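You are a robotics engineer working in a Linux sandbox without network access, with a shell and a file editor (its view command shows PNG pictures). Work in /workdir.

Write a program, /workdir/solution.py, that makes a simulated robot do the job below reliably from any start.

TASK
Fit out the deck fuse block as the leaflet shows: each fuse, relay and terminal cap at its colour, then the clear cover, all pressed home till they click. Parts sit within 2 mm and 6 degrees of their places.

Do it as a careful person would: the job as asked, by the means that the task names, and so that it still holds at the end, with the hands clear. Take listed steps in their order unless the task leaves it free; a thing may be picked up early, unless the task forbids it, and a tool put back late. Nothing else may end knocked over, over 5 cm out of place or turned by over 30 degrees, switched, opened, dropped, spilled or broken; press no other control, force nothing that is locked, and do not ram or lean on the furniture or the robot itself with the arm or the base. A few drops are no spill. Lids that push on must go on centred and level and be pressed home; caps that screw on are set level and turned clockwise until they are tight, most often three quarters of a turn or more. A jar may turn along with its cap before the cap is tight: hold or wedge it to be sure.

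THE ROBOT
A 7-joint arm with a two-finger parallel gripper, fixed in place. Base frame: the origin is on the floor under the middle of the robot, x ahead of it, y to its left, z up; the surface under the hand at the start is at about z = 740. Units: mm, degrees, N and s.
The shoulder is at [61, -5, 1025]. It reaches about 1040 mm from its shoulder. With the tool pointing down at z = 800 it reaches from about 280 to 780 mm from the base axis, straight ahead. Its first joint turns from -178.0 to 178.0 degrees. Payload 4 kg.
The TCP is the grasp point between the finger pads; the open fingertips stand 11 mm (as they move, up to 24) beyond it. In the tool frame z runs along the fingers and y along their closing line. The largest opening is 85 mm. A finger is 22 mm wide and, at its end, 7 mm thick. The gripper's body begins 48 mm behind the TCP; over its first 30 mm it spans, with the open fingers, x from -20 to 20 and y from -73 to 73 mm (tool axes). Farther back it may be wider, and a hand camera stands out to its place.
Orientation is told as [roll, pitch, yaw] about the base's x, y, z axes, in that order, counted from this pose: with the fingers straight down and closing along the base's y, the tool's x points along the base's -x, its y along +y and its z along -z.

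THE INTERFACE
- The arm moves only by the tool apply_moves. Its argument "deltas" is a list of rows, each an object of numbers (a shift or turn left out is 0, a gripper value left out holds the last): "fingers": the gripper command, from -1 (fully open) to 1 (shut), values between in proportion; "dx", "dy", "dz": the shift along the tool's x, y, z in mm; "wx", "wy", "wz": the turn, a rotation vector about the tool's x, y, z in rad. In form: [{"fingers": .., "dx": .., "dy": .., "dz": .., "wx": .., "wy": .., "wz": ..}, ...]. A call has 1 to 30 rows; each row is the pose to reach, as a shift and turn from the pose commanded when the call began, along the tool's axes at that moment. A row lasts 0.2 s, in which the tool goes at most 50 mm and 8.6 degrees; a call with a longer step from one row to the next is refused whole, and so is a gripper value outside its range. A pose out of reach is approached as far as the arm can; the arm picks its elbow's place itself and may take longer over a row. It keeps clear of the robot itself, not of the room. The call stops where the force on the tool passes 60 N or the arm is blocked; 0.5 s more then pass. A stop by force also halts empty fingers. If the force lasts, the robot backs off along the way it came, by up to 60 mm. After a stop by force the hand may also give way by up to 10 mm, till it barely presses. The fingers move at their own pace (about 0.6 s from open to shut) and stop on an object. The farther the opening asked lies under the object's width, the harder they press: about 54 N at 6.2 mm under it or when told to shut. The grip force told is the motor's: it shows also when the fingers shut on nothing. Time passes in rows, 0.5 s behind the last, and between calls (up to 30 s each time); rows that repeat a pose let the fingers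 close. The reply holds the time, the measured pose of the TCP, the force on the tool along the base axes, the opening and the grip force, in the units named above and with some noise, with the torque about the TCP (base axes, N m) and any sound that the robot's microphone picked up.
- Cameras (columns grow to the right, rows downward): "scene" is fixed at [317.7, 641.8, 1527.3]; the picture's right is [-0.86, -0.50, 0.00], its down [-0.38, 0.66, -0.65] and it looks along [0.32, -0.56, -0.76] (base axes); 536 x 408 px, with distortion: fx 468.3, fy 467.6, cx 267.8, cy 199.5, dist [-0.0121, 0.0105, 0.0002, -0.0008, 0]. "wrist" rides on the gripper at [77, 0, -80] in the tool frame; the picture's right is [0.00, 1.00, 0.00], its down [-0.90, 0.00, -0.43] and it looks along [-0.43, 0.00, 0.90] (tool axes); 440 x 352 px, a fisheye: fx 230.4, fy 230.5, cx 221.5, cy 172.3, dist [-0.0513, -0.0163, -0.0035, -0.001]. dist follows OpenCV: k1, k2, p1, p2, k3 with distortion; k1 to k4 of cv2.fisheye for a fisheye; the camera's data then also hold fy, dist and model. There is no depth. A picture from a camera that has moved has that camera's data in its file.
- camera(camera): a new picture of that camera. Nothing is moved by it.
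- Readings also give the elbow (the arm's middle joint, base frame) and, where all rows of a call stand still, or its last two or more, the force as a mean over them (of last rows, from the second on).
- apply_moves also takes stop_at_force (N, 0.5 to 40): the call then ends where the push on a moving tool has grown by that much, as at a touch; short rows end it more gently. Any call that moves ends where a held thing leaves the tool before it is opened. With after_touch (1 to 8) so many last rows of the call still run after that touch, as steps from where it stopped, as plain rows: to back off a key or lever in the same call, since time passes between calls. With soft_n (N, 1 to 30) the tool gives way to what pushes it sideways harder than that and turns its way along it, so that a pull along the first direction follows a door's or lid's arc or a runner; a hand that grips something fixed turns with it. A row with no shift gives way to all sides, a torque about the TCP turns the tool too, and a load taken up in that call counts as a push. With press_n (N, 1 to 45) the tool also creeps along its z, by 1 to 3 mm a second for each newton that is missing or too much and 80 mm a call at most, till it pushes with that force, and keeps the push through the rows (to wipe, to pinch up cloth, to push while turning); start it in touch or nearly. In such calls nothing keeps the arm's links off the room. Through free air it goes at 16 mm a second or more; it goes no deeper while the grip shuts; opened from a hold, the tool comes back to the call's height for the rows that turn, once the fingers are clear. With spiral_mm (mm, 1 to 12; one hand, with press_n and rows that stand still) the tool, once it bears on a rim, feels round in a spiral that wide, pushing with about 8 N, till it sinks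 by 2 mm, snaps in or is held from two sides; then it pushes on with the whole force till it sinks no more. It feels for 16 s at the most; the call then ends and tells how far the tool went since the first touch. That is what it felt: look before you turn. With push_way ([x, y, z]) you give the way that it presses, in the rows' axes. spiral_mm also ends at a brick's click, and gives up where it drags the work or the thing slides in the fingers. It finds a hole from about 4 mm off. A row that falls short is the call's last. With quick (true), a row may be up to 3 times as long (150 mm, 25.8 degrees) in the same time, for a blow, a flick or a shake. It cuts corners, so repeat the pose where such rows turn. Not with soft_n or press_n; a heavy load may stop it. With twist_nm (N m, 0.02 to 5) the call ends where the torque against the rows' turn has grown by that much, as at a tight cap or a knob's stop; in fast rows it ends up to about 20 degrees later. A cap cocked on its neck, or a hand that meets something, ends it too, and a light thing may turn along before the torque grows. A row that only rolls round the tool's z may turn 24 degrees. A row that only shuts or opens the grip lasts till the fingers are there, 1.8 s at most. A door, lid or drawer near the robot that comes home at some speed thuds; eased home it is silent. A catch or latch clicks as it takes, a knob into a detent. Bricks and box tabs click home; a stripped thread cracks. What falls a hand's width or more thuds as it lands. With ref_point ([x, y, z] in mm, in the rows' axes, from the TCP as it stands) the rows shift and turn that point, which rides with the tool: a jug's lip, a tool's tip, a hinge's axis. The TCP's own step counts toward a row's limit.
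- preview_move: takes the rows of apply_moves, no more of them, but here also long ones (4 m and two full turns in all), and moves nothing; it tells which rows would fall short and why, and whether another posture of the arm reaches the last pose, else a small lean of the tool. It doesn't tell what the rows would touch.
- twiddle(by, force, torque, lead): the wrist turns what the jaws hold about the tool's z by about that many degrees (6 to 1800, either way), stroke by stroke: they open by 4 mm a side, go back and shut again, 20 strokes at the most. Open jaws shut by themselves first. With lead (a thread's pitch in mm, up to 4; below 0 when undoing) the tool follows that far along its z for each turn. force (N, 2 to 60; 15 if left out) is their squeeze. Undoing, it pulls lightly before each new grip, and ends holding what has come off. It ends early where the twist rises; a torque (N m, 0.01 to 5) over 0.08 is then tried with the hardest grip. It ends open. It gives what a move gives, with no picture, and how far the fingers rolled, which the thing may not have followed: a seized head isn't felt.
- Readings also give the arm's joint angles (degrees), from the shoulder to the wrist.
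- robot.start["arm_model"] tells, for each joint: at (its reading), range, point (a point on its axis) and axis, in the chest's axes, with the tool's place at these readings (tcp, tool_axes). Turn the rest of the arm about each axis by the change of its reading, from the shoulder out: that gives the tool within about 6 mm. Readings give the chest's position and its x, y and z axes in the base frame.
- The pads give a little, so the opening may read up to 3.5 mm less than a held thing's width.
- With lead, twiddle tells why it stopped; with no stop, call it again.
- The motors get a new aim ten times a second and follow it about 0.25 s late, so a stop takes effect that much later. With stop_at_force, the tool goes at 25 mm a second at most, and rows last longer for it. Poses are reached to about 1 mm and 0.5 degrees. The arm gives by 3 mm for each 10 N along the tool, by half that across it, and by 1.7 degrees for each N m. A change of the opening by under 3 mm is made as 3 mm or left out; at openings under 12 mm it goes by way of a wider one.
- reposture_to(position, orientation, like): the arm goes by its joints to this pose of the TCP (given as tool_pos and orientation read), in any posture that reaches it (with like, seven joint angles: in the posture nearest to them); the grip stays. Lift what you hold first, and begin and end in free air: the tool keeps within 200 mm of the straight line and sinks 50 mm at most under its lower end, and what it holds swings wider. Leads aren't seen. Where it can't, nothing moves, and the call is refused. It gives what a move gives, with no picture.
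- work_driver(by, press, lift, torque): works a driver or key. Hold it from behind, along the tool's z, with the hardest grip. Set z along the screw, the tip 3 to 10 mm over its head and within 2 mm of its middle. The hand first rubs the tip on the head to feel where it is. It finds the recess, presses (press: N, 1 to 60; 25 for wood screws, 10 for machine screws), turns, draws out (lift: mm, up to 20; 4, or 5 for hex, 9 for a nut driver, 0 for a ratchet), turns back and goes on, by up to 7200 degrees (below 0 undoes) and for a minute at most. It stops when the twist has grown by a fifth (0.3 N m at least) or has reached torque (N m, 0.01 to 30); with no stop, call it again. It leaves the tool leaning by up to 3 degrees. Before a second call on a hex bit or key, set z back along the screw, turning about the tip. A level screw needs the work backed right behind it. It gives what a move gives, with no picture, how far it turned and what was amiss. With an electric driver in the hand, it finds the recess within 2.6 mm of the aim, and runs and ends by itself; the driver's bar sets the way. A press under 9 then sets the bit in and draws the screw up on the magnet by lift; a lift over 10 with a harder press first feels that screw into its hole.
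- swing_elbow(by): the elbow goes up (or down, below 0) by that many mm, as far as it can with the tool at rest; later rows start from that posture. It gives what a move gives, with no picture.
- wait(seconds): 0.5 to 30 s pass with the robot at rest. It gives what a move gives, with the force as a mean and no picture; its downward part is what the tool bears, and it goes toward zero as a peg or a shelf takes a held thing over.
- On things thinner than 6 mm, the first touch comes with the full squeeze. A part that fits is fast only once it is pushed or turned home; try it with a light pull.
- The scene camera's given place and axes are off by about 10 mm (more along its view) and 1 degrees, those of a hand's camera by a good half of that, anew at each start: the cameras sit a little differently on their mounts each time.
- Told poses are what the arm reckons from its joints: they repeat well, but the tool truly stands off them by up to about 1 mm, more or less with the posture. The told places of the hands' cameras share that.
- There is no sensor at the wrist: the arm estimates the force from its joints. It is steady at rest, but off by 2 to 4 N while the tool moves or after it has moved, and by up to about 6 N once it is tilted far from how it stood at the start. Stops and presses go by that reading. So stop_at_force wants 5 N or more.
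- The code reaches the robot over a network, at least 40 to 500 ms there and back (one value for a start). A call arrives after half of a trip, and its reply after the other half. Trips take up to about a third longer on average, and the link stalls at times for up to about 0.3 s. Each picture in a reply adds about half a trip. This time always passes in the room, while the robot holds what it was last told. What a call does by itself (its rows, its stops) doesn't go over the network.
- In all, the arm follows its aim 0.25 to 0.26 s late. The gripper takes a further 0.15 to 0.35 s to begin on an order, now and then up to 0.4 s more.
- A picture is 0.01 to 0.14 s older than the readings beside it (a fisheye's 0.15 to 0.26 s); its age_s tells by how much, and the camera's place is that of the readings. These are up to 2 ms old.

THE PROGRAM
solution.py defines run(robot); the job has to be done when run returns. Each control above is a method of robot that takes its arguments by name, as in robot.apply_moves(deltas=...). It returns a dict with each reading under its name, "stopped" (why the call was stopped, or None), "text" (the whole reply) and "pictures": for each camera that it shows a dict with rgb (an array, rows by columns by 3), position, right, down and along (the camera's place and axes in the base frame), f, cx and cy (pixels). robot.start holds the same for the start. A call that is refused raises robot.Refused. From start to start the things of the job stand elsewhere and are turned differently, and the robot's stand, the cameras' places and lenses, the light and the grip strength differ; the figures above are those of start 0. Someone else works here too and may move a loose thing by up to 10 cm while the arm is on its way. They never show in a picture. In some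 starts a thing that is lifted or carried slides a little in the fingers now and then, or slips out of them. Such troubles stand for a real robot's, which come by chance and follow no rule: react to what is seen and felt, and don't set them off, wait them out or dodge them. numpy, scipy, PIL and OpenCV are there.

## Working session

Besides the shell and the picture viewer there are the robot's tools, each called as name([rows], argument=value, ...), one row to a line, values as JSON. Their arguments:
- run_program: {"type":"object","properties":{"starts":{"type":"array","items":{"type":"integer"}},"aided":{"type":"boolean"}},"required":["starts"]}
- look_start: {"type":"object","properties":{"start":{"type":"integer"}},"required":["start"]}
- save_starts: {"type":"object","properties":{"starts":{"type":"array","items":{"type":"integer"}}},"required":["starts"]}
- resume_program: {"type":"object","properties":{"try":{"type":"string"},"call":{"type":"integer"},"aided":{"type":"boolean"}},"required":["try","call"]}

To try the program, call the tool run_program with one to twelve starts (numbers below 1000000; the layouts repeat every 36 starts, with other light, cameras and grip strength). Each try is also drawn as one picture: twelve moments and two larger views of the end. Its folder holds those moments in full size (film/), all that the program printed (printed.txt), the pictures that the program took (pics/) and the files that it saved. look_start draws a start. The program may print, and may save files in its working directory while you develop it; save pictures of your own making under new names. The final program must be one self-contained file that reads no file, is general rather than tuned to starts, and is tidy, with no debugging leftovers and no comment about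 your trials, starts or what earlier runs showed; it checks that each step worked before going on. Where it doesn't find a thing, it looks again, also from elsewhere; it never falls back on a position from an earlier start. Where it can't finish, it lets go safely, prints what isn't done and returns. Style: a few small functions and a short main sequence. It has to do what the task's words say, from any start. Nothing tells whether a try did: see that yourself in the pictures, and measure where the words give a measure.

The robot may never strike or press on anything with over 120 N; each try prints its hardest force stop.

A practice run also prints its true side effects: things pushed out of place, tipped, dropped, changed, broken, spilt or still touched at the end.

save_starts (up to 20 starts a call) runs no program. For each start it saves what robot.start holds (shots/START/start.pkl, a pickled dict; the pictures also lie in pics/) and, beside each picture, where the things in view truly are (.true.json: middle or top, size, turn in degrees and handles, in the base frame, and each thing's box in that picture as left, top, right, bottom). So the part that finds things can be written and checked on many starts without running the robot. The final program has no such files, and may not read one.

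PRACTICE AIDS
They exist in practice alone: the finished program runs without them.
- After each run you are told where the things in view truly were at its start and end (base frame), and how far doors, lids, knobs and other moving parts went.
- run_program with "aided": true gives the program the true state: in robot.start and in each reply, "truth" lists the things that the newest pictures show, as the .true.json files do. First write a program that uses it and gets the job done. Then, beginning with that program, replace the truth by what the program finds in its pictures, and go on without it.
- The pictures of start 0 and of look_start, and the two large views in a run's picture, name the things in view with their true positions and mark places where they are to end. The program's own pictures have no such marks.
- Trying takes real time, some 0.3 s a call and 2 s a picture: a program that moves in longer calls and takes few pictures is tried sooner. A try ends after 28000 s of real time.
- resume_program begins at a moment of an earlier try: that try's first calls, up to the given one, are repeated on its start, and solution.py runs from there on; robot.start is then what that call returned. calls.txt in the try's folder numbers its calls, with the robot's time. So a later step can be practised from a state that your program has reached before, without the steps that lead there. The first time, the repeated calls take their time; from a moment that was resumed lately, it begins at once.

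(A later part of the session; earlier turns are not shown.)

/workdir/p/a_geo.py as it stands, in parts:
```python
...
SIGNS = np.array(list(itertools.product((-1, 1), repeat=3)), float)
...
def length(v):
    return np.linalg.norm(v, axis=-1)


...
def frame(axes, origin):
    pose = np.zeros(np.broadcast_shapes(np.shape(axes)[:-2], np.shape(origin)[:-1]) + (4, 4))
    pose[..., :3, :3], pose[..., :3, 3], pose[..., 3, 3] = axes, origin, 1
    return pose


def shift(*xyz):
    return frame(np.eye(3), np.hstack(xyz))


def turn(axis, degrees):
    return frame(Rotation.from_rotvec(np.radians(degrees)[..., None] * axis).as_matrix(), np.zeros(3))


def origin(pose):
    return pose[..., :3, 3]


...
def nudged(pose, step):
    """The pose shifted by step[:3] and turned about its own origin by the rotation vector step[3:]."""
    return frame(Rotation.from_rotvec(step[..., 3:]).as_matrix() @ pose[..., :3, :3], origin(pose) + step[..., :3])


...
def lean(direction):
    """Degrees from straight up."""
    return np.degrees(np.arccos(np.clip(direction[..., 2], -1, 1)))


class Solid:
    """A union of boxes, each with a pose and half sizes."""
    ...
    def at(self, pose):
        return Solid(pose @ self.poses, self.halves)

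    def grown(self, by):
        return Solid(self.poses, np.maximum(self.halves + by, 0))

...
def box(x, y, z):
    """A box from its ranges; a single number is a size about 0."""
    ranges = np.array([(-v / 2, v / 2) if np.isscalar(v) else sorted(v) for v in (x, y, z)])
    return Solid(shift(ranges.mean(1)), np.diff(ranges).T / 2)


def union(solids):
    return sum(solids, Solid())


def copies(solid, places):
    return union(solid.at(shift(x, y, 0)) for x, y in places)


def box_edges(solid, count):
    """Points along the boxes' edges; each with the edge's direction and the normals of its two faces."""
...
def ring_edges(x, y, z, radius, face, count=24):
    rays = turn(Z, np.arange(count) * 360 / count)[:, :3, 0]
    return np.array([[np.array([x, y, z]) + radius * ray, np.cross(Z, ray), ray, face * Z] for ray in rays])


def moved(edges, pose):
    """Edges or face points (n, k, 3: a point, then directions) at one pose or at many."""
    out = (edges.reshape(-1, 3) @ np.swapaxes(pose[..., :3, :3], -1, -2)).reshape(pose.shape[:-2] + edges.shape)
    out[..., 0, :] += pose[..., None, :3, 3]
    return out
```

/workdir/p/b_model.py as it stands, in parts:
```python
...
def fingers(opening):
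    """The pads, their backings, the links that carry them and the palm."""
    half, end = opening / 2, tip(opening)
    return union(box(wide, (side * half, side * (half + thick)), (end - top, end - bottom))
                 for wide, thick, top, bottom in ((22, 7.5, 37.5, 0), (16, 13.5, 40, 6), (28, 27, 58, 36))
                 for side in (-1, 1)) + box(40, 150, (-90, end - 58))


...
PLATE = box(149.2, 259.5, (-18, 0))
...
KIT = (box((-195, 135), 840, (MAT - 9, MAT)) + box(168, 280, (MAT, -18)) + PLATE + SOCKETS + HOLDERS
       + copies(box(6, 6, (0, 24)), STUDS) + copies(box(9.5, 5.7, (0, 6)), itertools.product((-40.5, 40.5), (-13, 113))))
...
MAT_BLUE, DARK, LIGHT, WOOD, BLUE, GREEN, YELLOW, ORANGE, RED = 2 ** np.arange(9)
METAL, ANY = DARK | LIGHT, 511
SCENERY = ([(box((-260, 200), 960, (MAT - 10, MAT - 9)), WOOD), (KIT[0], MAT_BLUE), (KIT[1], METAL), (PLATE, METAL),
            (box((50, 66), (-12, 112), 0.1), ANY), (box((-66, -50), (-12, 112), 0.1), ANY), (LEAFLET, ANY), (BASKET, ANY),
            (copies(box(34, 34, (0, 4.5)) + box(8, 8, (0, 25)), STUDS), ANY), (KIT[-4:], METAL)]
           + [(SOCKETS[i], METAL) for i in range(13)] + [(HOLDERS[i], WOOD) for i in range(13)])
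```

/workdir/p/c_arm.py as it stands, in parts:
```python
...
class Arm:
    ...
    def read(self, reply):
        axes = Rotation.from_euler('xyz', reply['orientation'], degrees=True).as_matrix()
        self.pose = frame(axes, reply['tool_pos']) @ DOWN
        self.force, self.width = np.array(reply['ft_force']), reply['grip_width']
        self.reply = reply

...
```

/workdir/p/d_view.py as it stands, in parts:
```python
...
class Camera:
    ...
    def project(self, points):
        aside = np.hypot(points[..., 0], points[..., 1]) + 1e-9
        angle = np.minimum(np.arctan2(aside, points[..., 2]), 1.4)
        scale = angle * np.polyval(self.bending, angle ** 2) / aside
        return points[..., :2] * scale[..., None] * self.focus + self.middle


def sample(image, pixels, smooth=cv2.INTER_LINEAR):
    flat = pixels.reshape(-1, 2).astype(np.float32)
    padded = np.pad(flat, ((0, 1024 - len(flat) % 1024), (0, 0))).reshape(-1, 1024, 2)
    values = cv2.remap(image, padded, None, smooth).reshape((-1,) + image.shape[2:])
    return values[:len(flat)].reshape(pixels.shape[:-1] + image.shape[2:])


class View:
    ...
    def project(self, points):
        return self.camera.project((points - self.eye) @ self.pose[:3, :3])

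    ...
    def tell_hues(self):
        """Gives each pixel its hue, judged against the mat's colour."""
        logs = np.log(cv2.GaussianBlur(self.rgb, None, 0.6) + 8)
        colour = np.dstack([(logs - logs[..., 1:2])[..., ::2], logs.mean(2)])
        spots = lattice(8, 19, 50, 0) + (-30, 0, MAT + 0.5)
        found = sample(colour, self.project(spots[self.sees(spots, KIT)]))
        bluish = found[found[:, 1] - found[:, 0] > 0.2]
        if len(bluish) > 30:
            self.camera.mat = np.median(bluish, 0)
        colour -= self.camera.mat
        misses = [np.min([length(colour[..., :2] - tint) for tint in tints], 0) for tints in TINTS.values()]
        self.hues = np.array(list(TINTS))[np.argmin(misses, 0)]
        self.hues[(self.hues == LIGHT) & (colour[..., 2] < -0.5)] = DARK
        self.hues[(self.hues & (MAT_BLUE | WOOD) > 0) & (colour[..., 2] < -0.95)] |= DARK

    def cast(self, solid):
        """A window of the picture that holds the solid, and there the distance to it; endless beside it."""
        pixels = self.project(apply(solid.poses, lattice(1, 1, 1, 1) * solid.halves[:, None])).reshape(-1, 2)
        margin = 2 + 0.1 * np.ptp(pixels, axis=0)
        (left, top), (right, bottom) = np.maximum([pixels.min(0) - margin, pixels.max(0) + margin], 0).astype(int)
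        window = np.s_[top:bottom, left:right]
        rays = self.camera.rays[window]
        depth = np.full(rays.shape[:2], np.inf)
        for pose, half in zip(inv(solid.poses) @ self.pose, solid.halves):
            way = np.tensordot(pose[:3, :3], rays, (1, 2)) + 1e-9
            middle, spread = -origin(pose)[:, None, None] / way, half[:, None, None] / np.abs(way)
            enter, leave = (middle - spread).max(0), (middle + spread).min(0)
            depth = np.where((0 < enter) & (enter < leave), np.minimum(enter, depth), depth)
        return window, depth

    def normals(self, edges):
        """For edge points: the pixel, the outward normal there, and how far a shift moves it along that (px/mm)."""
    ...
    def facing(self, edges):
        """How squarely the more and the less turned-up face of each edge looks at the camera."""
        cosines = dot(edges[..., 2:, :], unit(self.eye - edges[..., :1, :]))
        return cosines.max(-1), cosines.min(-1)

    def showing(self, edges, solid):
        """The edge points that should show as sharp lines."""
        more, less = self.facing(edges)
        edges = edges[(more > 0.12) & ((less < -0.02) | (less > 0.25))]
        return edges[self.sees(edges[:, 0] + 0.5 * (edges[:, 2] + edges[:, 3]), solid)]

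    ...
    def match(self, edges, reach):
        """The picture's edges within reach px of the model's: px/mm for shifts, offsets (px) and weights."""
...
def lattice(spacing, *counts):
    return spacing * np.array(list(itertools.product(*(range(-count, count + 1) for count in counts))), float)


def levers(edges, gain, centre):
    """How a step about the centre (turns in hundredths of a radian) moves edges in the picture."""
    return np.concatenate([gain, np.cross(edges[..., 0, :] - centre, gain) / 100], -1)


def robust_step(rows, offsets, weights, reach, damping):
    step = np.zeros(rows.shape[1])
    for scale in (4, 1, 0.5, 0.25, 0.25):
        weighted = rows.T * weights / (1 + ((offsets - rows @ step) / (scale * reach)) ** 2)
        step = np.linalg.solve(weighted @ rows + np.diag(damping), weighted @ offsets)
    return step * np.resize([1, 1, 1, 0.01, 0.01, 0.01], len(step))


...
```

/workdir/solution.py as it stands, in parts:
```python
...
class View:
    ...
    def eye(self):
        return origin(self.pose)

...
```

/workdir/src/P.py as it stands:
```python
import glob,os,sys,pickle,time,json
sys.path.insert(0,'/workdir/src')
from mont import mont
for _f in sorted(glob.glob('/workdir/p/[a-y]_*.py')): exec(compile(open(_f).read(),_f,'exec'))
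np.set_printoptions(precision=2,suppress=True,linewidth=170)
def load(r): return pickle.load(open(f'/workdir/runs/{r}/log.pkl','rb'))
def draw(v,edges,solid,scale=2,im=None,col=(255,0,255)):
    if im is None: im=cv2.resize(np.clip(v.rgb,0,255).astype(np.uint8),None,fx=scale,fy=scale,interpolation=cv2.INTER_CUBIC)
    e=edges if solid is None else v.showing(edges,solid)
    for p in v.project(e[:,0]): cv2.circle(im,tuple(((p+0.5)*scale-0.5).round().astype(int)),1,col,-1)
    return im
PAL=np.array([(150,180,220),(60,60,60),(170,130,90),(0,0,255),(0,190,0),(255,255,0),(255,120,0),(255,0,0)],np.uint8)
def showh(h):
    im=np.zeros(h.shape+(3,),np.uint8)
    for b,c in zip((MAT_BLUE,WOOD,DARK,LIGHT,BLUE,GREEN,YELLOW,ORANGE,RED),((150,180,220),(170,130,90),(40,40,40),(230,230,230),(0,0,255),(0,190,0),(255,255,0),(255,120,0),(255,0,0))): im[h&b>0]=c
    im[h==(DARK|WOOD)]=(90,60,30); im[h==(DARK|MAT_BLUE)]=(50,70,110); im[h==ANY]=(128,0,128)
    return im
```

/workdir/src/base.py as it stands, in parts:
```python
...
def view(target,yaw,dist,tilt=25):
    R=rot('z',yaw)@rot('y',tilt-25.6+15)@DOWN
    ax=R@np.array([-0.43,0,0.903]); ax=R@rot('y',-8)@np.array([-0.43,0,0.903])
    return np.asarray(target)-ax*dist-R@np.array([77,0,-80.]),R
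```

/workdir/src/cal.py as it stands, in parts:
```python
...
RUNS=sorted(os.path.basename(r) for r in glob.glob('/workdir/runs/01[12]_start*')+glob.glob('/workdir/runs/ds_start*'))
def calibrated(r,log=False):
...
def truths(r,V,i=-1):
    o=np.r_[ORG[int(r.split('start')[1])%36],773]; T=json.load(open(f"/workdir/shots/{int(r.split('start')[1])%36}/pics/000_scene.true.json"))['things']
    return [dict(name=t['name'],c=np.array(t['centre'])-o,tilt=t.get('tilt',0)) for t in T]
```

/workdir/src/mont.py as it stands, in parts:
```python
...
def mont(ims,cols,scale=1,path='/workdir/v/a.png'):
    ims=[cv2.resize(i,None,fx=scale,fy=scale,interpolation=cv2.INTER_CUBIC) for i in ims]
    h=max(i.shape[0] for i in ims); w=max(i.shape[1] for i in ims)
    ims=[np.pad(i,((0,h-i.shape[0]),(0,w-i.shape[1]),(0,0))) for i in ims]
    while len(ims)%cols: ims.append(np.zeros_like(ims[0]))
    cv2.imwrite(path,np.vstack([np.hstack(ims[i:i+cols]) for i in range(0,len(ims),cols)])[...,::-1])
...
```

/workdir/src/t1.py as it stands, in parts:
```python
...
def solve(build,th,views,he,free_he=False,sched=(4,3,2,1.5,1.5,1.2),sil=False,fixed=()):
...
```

View /workdir/v/a.png

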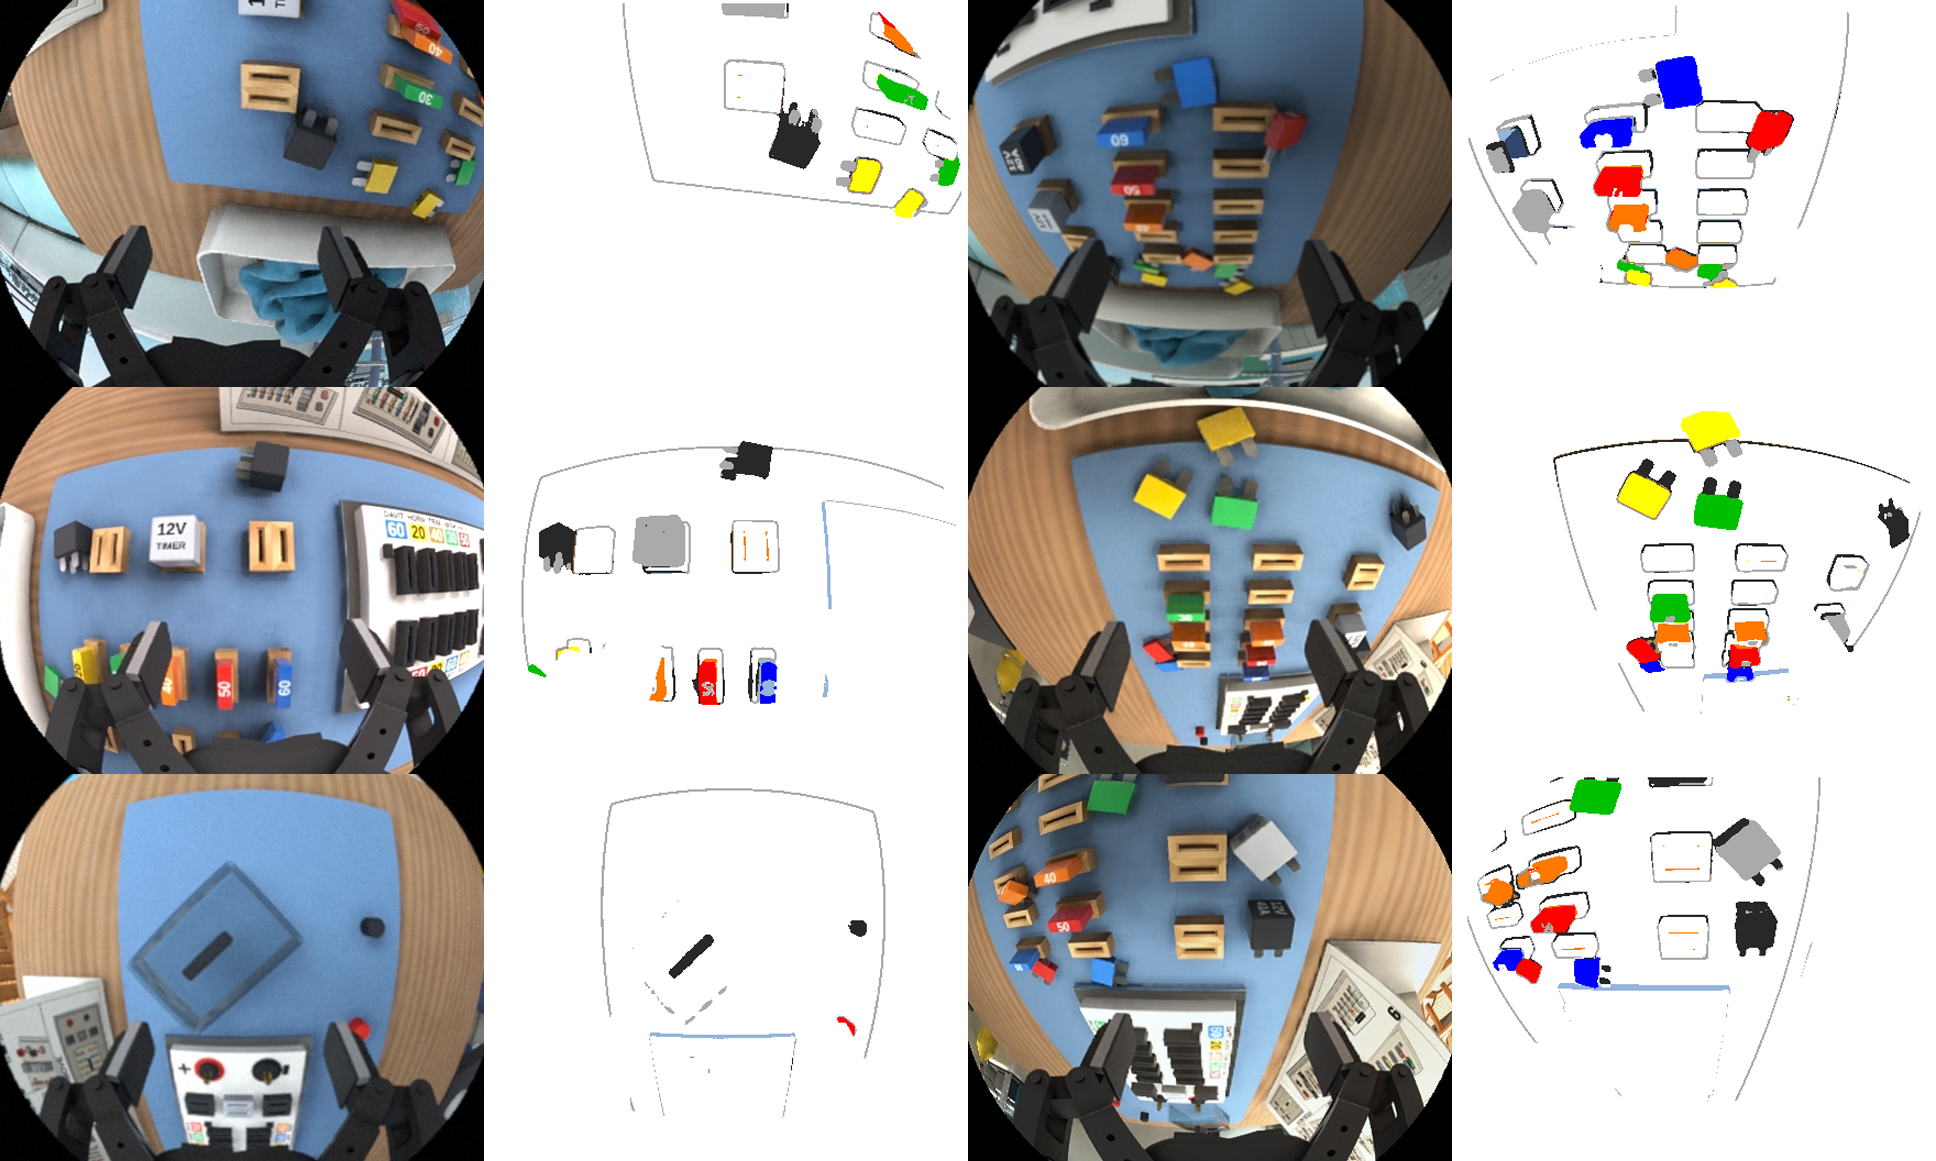

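```bash
cd /workdir; python - <<'E'
s=open('p/d_view.py').read()
s=s.replace('''        self.hues[(self.hues & (MAT_BLUE | WOOD) > 0) & (colour[..., 2] < -0.95)] |= DARK
''','''        mat, wood = (ndimage.maximum_filter(self.hues == hue, 5) for hue in (MAT_BLUE, WOOD))
        self.hues[mat & wood & (self.hues & METAL > 0)] |= MAT_BLUE | WOOD
        self.hues[(self.hues & (MAT_BLUE | WOOD) > 0) & (colour[..., 2] < -0.95)] |= DARK
''')
open('p/d_view.py','w').write(s)
s=open('p/b_model.py').read()
s=s.replace("(KIT[1], METAL), (PLATE, METAL)","(KIT[1], METAL | MAT_BLUE), (PLATE, METAL)")
s+='''

class Kind:
    """A sort of part. Its frame lies in the middle of the body, with z up when it is seated."""

    def __init__(self, name, body, pins, edges, twins):
        self.name, self.body, self.pins, self.edges, self.twins = name, body, pins, edges, np.array(twins)


def prism_edges(radius, bottom, top, count=24):
    sides = [[radius * turned[:3, 0] + z * Z, Z, *(turned @ turn(Z, np.array([-180, 180]) / count))[:, :3, 0]]
             for turned in turn(Z, np.arange(count) * 360 / count) for z in np.linspace(bottom, top, 5)[1:-1]]
    return np.vstack([sides, ring_edges(0, 0, bottom, radius, -1, 12), ring_edges(0, 0, top, radius, 1, 12)])


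CUBE_TURNS = [a @ turn(Z, b) for a in (*turn(X, np.arange(4) * 90), *turn(Y, [90, -90])) for b in (0, 90)]
FUSE = Kind('fuse', box(29.2, 8.9, 21.6), copies(box(8, 0.8, (-23.3, -10.8)), [(-8.15, 0), (8.15, 0)]),
            box_edges(box(28.7, 8.5, 21.2), 4), turn(X, [0, 180]))
RELAY = Kind('relay', box(28, 28, 25), copies(box(6.3, 0.8, (-23.9, -12.5)), 7.4 * SIGNS[:4, 1:]),
             box_edges(box(27.2, 27.2, 24.1), 4), CUBE_TURNS)
CAP = Kind('cap', union(box(21.4, 8.9, 25).at(turn(Z, a)) for a in (0, 45, 90, 135)), Solid(),
           prism_edges(10.8, -12.3, 11), CUBE_TURNS[::2])
COVER = Kind('cover', box(12, 48, 21), Solid(), box_edges(box(10.8, 48, 20), 5), [np.eye(4)])
'''
open('p/b_model.py','w').write(s)
E
cat > p/e_find.py <<'E'
# ---------------------------------------------------------------- finding the parts


class Part:
    """A part with the hues it may show, and its pose in the kit's frame while that is known."""

    def __init__(self, kind, colour):
        self.kind, self.colour, self.name = kind, colour, f'{COLOURS[colour]} {kind.name}'
        self.hues = colour | WOOD * (colour == ORANGE)
        self.pose = None

    def looks(self, pose):
        return [(solid.at(pose), hues) for solid, hues in ((self.kind.body, self.hues), (self.kind.pins, METAL))
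                if len(solid.poses)]


class Backdrop:
    """What a view should show: for each pixel the distance and the hues that may be there."""

    def __init__(self, view, things, under=None):
        self.view = view
        self.depth = under.depth.copy() if under else np.where(view.camera.field, 600, 0).astype(np.float32)
        self.hues = under.hues.copy() if under else np.full(view.hues.shape, ANY)
        for solid, hues in things:
            window, depth = view.cast(solid)
            self.hues[window][depth < self.depth[window]] = hues
            self.depth[window] = np.minimum(depth, self.depth[window])

    def evidence(self, hues, window=np.s_[:]):
        """How much each pixel speaks for a thing of these hues in front of the backdrop."""
        seen = self.view.hues[window]
        fits, expected = seen & hues > 0, seen & self.hues[window] > 0
        return np.float32([[-0.2, -1], [1, 0]])[fits.astype(int), expected.astype(int)]

    def clear(self, points, pixels):
        return length(points - self.view.eye) < sample(self.depth, pixels, cv2.INTER_NEAREST) + 3

    def support(self, things):
        """The summed evidence for the things, and the number of pixels that they cover."""
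        nearest, total, count = self.depth.copy(), 0, 0
        for solid, hues in things:
            window, depth = self.view.cast(solid)
            front = depth < nearest[window]
            total, count = total + self.evidence(hues, window)[front].sum(), count + front.sum()
            nearest[window][front] = 0
        return total, count


def likely_spots(backs, part, spots, count):
    """The points of the grid where the views agree best that the part's colour is."""
    votes = 0
    for back in backs:
        pixels = back.view.project(spots)
        votes += sample(back.evidence(part.colour), pixels) * back.clear(spots, pixels)
    votes = ndimage.gaussian_filter(votes, 1, mode='constant')
    peaks = votes * (votes == ndimage.maximum_filter(votes, 7))
    return spots.reshape(-1, 3)[np.argsort(-peaks, None)[:count]]


def climb(backs, part, poses, blurs):
    """Moves the poses till the part's outline holds as much evidence as it can."""
    for blur in blurs:
        pulls = [cv2.GaussianBlur(back.evidence(part.hues), None, blur) * 2 * blur for back in backs]
        for _ in range(4):
            edges, stiffness, push = moved(part.kind.edges, poses), np.diag([1, 1, 1, 0.02, 0.02, 0.02]), 0
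            for back, pull in zip(backs, pulls):
                more, less = back.view.facing(edges)
                pixels, _, gain = back.view.normals(edges)
                outline = (more > 0) & (less < 0) & back.clear(edges[..., 0, :], pixels)
                rows = levers(edges, gain, origin(poses)[:, None]) * outline[..., None]
                stiffness = stiffness + np.swapaxes(rows, 1, 2) @ rows
                push = push + np.swapaxes(rows, 1, 2) @ sample(pull, pixels)[..., None]
            poses = nudged(poses, np.linalg.solve(stiffness, push)[..., 0] * STEP_UNITS)
    return poses


def best_of(backs, part, poses, count):
    scores = [sum(back.support(part.looks(pose))[0] for back in backs) for pose in poses]
    return poses[np.argsort(scores)[::-1][:count]]


def polish(backs, part, pose):
    """Fits the part's edges to the pictures' edges."""
    for reach in (2.5, 2, 1.5, 1.25):
        rows, found = [], []
        for back in backs:
            edges = back.view.showing(moved(part.kind.edges, pose), Solid())
            edges = edges[back.clear(edges[:, 0], back.view.project(edges[:, 0]))]
            gain, offsets, weights = back.view.match(edges, reach)
            rows.append(levers(edges, gain, origin(pose)))
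            found.append(np.c_[offsets, weights])
        pose = nudged(pose, robust_step(np.vstack(rows), *np.vstack(found).T, reach, [1, 1, 1, 0.02, 0.02, 0.02]))
    return pose


def watching(backs, point, count=8):
    """The backdrops of the nearest views that have the point in sight."""
    around = point + lattice(12, 1, 1, 0) + 5 * Z
    seeing = [back for back in backs if back.clear(around, back.view.project(around)).sum() > 3]
    return sorted(seeing, key=lambda back: length(back.view.eye - point))[:count]


def fit(backs, part, spot):
    """The part's best pose about the spot."""
    backs = watching(backs, spot)
    if len(backs) < 2:
        return None
    poses = frame(Rotation.random(24, 1).as_matrix(), spot)
    poses = best_of(backs, part, climb(backs, part, poses, (4, 3, 2)), 3)
    poses = best_of(backs, part, climb(backs, part, (poses[:, None] @ part.kind.twins).reshape(-1, 4, 4), (1.5, 1)), 1)
    return polish(backs, part, poses[0])
E
python - <<'E'
s=open('/workdir/p/d_view.py').read()
s=s.replace("    return step * np.resize([1, 1, 1, 0.01, 0.01, 0.01], len(step))","    return step * np.resize(STEP_UNITS, len(step))")
s=s.replace("def levers(","STEP_UNITS = np.array([1, 1, 1, 0.01, 0.01, 0.01])\n\n\ndef levers(")
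open('/workdir/p/d_view.py','w').write(s)
s=open('/workdir/p/b_model.py').read()
s=s.replace("METAL, ANY = DARK | LIGHT, 511\n","METAL, ANY = DARK | LIGHT, 511\nCOLOURS = {BLUE: 'blue', YELLOW: 'yellow', ORANGE: 'orange', GREEN: 'green', RED: 'red', LIGHT: 'grey', DARK: 'black'}\n")
open('/workdir/p/b_model.py','w').write(s)
E
cd src; cat > t16.py <<'E'
from cal import *
r=sys.argv[1]
V=calibrated(r); V[1].tell_hues()
W=[v for v in V if v.tag[0]=='parts']
for v in W: v.tell_hues()
B=[Backdrop(v,SCENERY+[(v.fingers.grown(2),ANY)]) for v in W]
T=truths(r,V)
G=(lattice(5,42,38,6)+(-30,270,0)).reshape(85,77,13,3)
parts=[Part(FUSE,c) for c in (BLUE,YELLOW,ORANGE,GREEN,RED) for _ in (0,1)]+[Part(RELAY,c) for c in (LIGHT,DARK,DARK)]
for p in parts:
    t=time.time(); s=likely_spots(B,p,G,1)[0]; t1=time.time()
    p.pose=fit(B,p,s); t2=time.time()
    sup=np.sum([b.support(p.looks(p.pose)) for b in B],0)
    B=[Backdrop(b.view,p.looks(p.pose),b) for b in B]
    c=origin(p.pose@shift(0,0,-6.25 if p.kind is FUSE else -5.7))
    tt=min([t for t in T if t['name'].startswith(p.name.split()[0])],key=lambda t:length(t['c']-c))
    print(p.name,s,origin(p.pose),lean(p.pose[:3,2]).round(1),'err',c-tt['c'],tt['tilt'],(sup[0]/sup[1]).round(2),int(sup[1]),round(t1-t,2),round(t2-t1,2))
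E
python t16.py 012_start9; python t16.py 011_start6
```

```text
blue fuse [-155.  195.  -15.] [-154.3   191.43  -20.09] 91.8 err [ 0.45 -0.9   0.1 ] 90 0.7 5469 0.09 0.23
blue fuse [-45. 190.  -5.] [-45.2  191.02   0.25] 0.9 err [-0.29  0.03 -0.  ] 0 0.49 6992 0.08 0.24
yellow fuse [-80. 365. -15.] [-82.34 369.51 -19.27] 89.9 err [0.15 0.56 0.72] 90 0.77 7848 0.08 0.23
yellow fuse [-45. 335.   0.] [-45.2  334.87   0.47] 1.7 err [-0.22  0.06  0.22] 0 0.84 6766 0.09 0.23
orange fuse [-110.  265.    0.] [-115.11  262.81    0.28] 1.9 err [-0.24 -0.02  0.03] 0 0.84 5563 0.09 0.23
orange fuse [-45. 265.  -5.] [-45.12 263.07   0.26] 1.0 err [-0.19  0.16  0.01] 0 0.79 6821 0.09 0.23
green fuse [-85. 285. -15.] [-85.44 287.74 -11.1 ] 81.1 err [ 0.32 -0.04 -0.07] 82 0.86 10944 0.09 0.23
green fuse [-40. 375. -15.] [-43.3  375.08 -19.37] 89.7 err [-0.6   0.63  0.6 ] 90 0.88 8743 0.09 0.24
red fuse [-115.  225.    0.] [-114.99  226.77    0.08] 0.7 err [-0.04 -0.18 -0.17] 0 0.84 5499 0.09 0.23
red fuse [-45. 225.   0.] [-45.15 226.95   0.3 ] 0.6 err [-0.21 -0.05  0.05] 0 0.81 6443 0.1 0.24
grey relay [ 45. 265.   5.] [ 44.88 258.12   2.23] 0.9 err [-0.07  0.19  0.53] 0 0.86 15554 0.09 0.39
black relay [ 20. 410. -15.] [ 17.03 408.88 -10.01] 90.5 err [-0.52 -0.22  0.04] 90 0.51 13367 0.09 0.41
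black relay [ 25. 190.  -5.] [ 22.8  186.7    2.35] 1.0 err [-0.24 -0.21 -0.35] 0 0.25 14392 0.09 0.41
blue fuse [-85. 170. -15.] [-85.57 169.53 -19.43] 89.1 err [0.62 0.43 0.48] 90 0.79 5408 0.07 0.18
blue fuse [-40. 190.   0.] [-45.03 190.89   0.48] 1.0 err [-0.11 -0.19  0.23] 0 0.45 5066 0.06 0.21
yellow fuse [-25. 385. -15.] [-25.82 388.6  -18.99] 91.7 err [ 0.53 -0.62  1.19] 90 0.75 6124 0.06 0.2
yellow fuse [-125.  405.  -15.] [-125.85  408.61  -17.23] 95.1 err [ 0.35 -0.99  3.33] 90 0.75 4260 0.07 0.16
orange fuse [-80. 345. -15.] [-79.55 347.29 -19.01] 89.9 err [0.53 0.03 0.98] 90 0.91 5722 0.07 0.19
orange fuse [-50. 260.  -5.] [-44.96 262.96   0.65] 1.2 err [-0.03  0.06  0.4 ] 0 0.77 4980 0.06 0.19
green fuse [-110.  365.  -15.] [-109.02  364.8   -19.  ] 89.8 err [-0.08  0.32  0.98] 90 0.89 5222 0.07 0.21
green fuse [-20. 360. -15.] [-22.77 359.65 -15.94] 107.4 err [ 0.34 -0.   -0.07] 109 0.85 6073 0.07 0.22
red fuse [-140.  195.  -10.] [-142.14  197.    -11.53] 90.4 err [ 0.26  0.09 -0.49] 90 0.83 3618 0.07 0.22
red fuse [-45. 225.   0.] [-45.25 227.01   0.56] 0.9 err [-0.32  0.07  0.31] 0 0.79 4969 0.07 0.19
grey relay [ 45. 265.   5.] [ 44.85 258.05   2.25] 0.4 err [-0.12  0.09  0.55] 0 0.84 10936 0.06 0.42
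black relay [ 25. 370. -10.] [ 28.77 367.91 -10.04] 90.3 err [ 0.45  0.39 -0.01] 90 0.48 10085 0.07 0.32
black relay [ 40. 195.  -5.] [ 43.9  197.62  -6.22] 175.8 err [-1.51  1.58  3.46] 0 0.35 8498 0.07 0.31
```

```bash
cd /workdir/src; cat > t17.py <<'E'
from cal import *
G=(lattice(5,42,38,6)+(-30,270,0)).reshape(85,77,13,3)
acc={}
for r in RUNS:
    V=calibrated(r); V[1].tell_hues()
    W=[v for v in V if v.tag[0]=='parts']
    for v in W: v.tell_hues()
    B=[Backdrop(v,SCENERY+[(v.fingers.grown(2),ANY)]) for v in W]
    parts=[Part(FUSE,c) for c in (BLUE,YELLOW,ORANGE,GREEN,RED) for _ in (0,1)]+[Part(RELAY,c) for c in (LIGHT,DARK,DARK)]
    for p in parts:
        p.pose=fit(B,p,likely_spots(B,p,G,1)[0])
        B=[Backdrop(b.view,p.looks(p.pose),b) for b in B]
    pickle.dump([p.pose for p in parts],open(f'/workdir/runs/{r}/poses.pkl','wb'))
    if r[-2:] in('11','31'): continue
    for b in B:
        v=b.view; v.tell_hues()
        logs = np.log(cv2.GaussianBlur(v.rgb, None, 0.6) + 8)
        colour = np.dstack([(logs - logs[..., 1:2])[..., ::2], logs.mean(2)])-v.camera.mat
        for h in (MAT_BLUE,DARK,LIGHT,WOOD,BLUE,GREEN,YELLOW,ORANGE|WOOD,RED):
            m=ndimage.minimum_filter((b.hues==h)&(b.depth<300),3)
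            acc.setdefault(h,[]).append(colour[m][::(10 if h in(MAT_BLUE,WOOD) else 1)])
acc={h:np.vstack(a) for h,a in acc.items()}
pickle.dump(acc,open('/tmp/acc.pkl','wb'))
E
python t17.py; cat > t18.py <<'E'
from cal import *
acc=pickle.load(open('/tmp/acc.pkl','rb'))
ims=[]
def hist(a,b,ra,rb):
    H=np.histogram2d(b,a,bins=200,range=(rb,ra))[0][::-1]; return np.log1p(H)/np.log1p(H.max())
cols={MAT_BLUE:(0,.6,.6),DARK:(1,0,0),LIGHT:(.6,.6,.6),WOOD:(.5,.5,0),BLUE:(0,0,1)}
for h in (MAT_BLUE,DARK,LIGHT,WOOD,BLUE,ORANGE|WOOD):
    c=acc[h]; im=(hist(c[:,0]-c[:,1],c[:,2],(-1.5,2.5),(-2,2))[...,None]*np.ones(3)*255).astype(np.uint8)
    im=cv2.resize(im,None,fx=3,fy=3,interpolation=0)
    for k in range(0,600,75): im[k,::3]=(0,255,0); im[::3,k]=(0,255,0)
    im[300,:]=(255,0,0); im[:,225]=(255,0,0)
    ims.append(im)
mont(ims,3)
E
python t18.py
```

```text
(no output)
```

View /workdir/v/a.png

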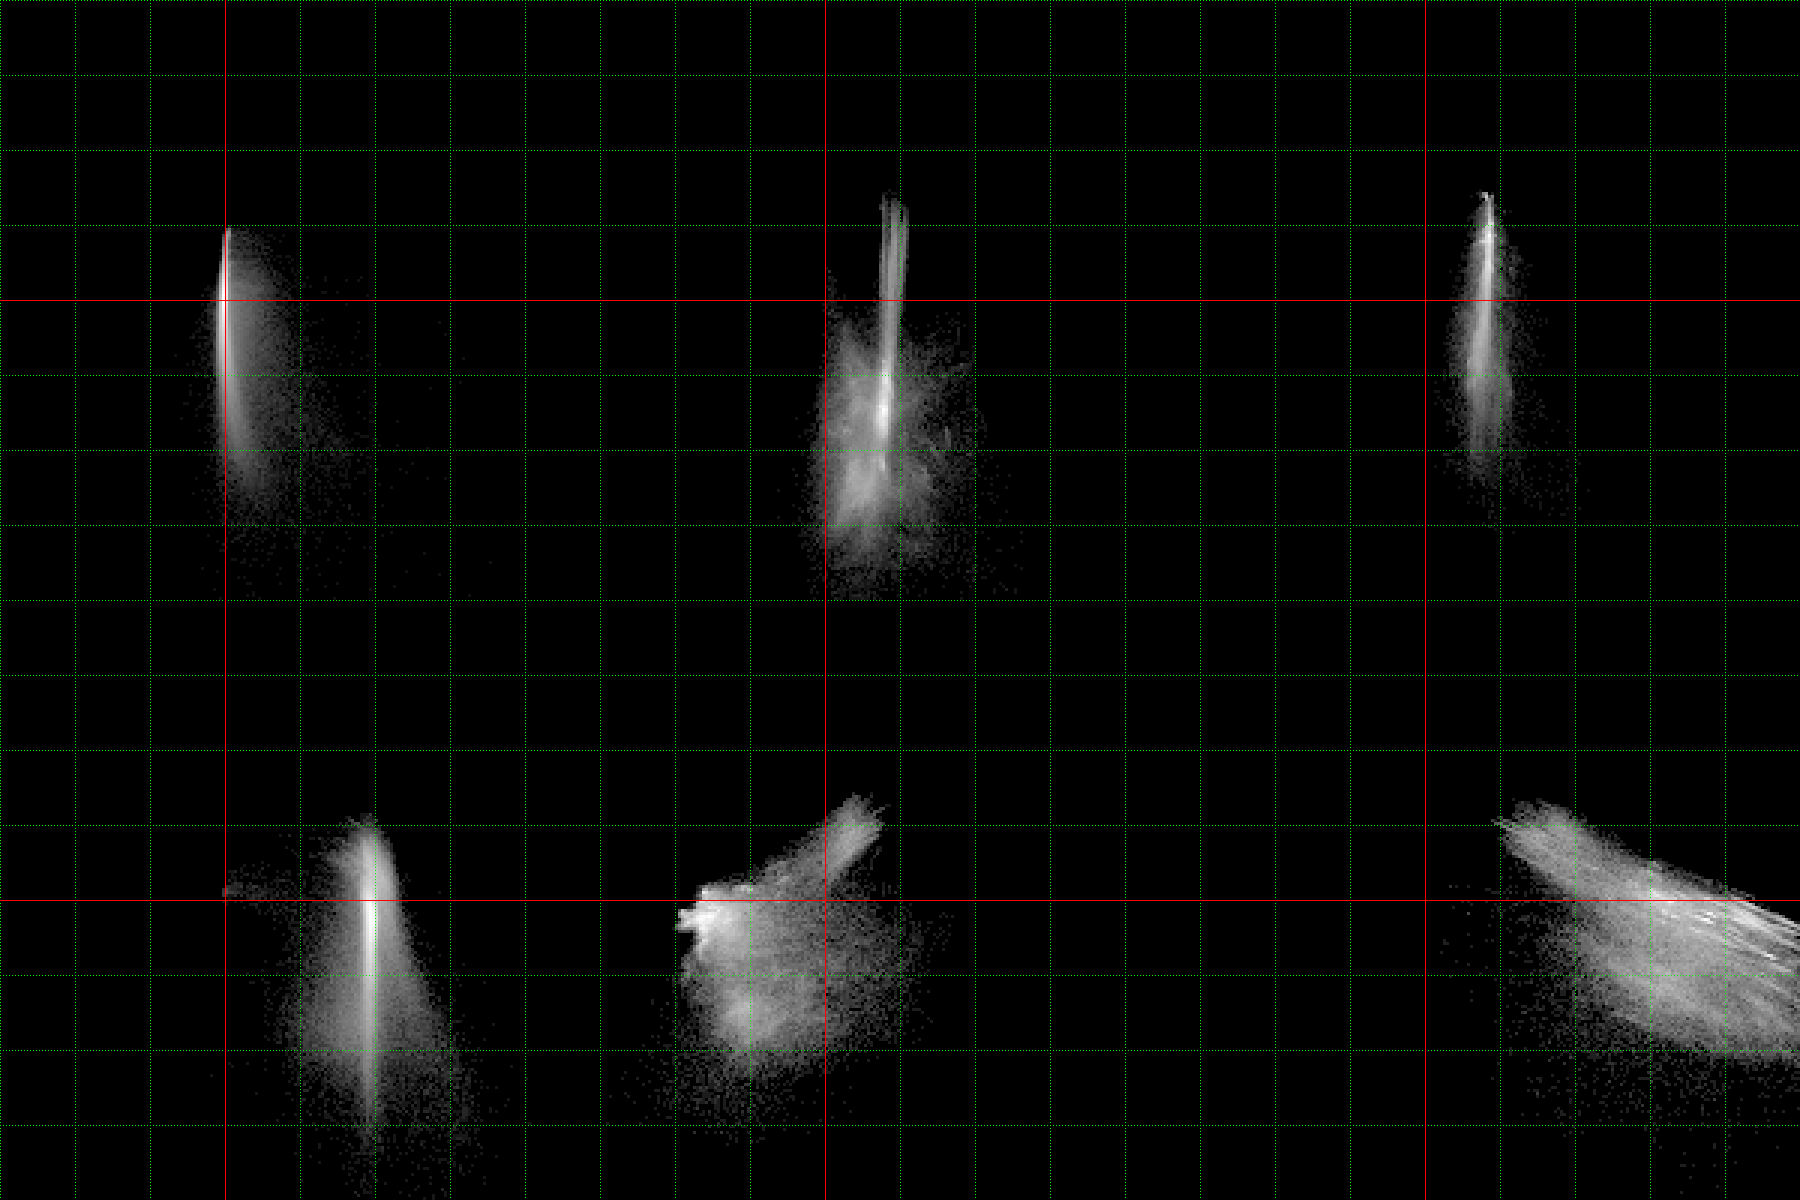

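```bash
cd /workdir; python - <<'E'
s=open('p/d_view.py').read()
a=s.index("        self.hues[(self.hues == LIGHT)"); b=s.index("    def cast(self")
s=s[:a]+'''        mat, wood = self.hues == MAT_BLUE, self.hues == WOOD
        ground = np.float32((mat | wood) & self.camera.field & (colour[..., 2] > -0.9))
        sums = cv2.blur(np.dstack([ground * colour[..., 2], ground]), (71, 71))
        self.lightness = lightness = colour[..., 2] - sums[..., 0] / (sums[..., 1] + 0.01)
        self.hues[(self.hues == LIGHT) & (lightness < -0.3)] = DARK
        self.hues[(mat | wood) & (lightness < -0.65)] |= DARK
        self.hues[mat & (lightness < -0.85)] = DARK
        border = ndimage.maximum_filter(mat, 5) & ndimage.maximum_filter(wood, 5)
        self.hues[border & ~mat & ~wood & (self.hues & METAL > 0)] |= MAT_BLUE | WOOD

'''+s[b:]
open('p/d_view.py','w').write(s)
E
cd src; sed -i 's/^        for h in (MAT_BLUE,DARK/        colour[...,2]=v.lightness\n&/' t17.py; python t17.py; python t18.py
python - <<'E'
import pickle,numpy as np
acc=pickle.load(open('/tmp/acc.pkl','rb'))
np.set_printoptions(precision=2,suppress=True)
for h in (1,2,4,8):
    c=acc[h]; d=c[:,0]-c[:,1]
    print(h,np.percentile(c[:,2],[0.1,1,5,25,50,75,95,99]),'bluish',(d<0.2).mean().round(3),np.percentile(c[d<0.2,2],[0.1,1,5,25,50,75,95,99]))
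E
```

```text
1 [-1.03 -0.62 -0.29 -0.01  0.04  0.08  0.14  0.18] bluish 0.987 [-0.92 -0.57 -0.27 -0.01  0.05  0.08  0.14  0.18]
2 [-1.76 -1.46 -1.23 -0.85 -0.61 -0.46  0.19  0.58] bluish 0.131 [-1.9  -1.57 -1.38 -1.15 -0.95 -0.63 -0.34 -0.15]
4 [-1.09 -0.74 -0.42 -0.    0.35  0.48  0.62  0.72] bluish 0.001 [-1.08 -1.06 -1.03 -0.57 -0.33 -0.24 -0.11  0.05]
8 [-1.31 -0.95 -0.69 -0.19 -0.04  0.05  0.36  0.46] bluish 0.001 [-1.14 -1.01  0.02  0.06  0.08  0.1   0.12  0.14]
```

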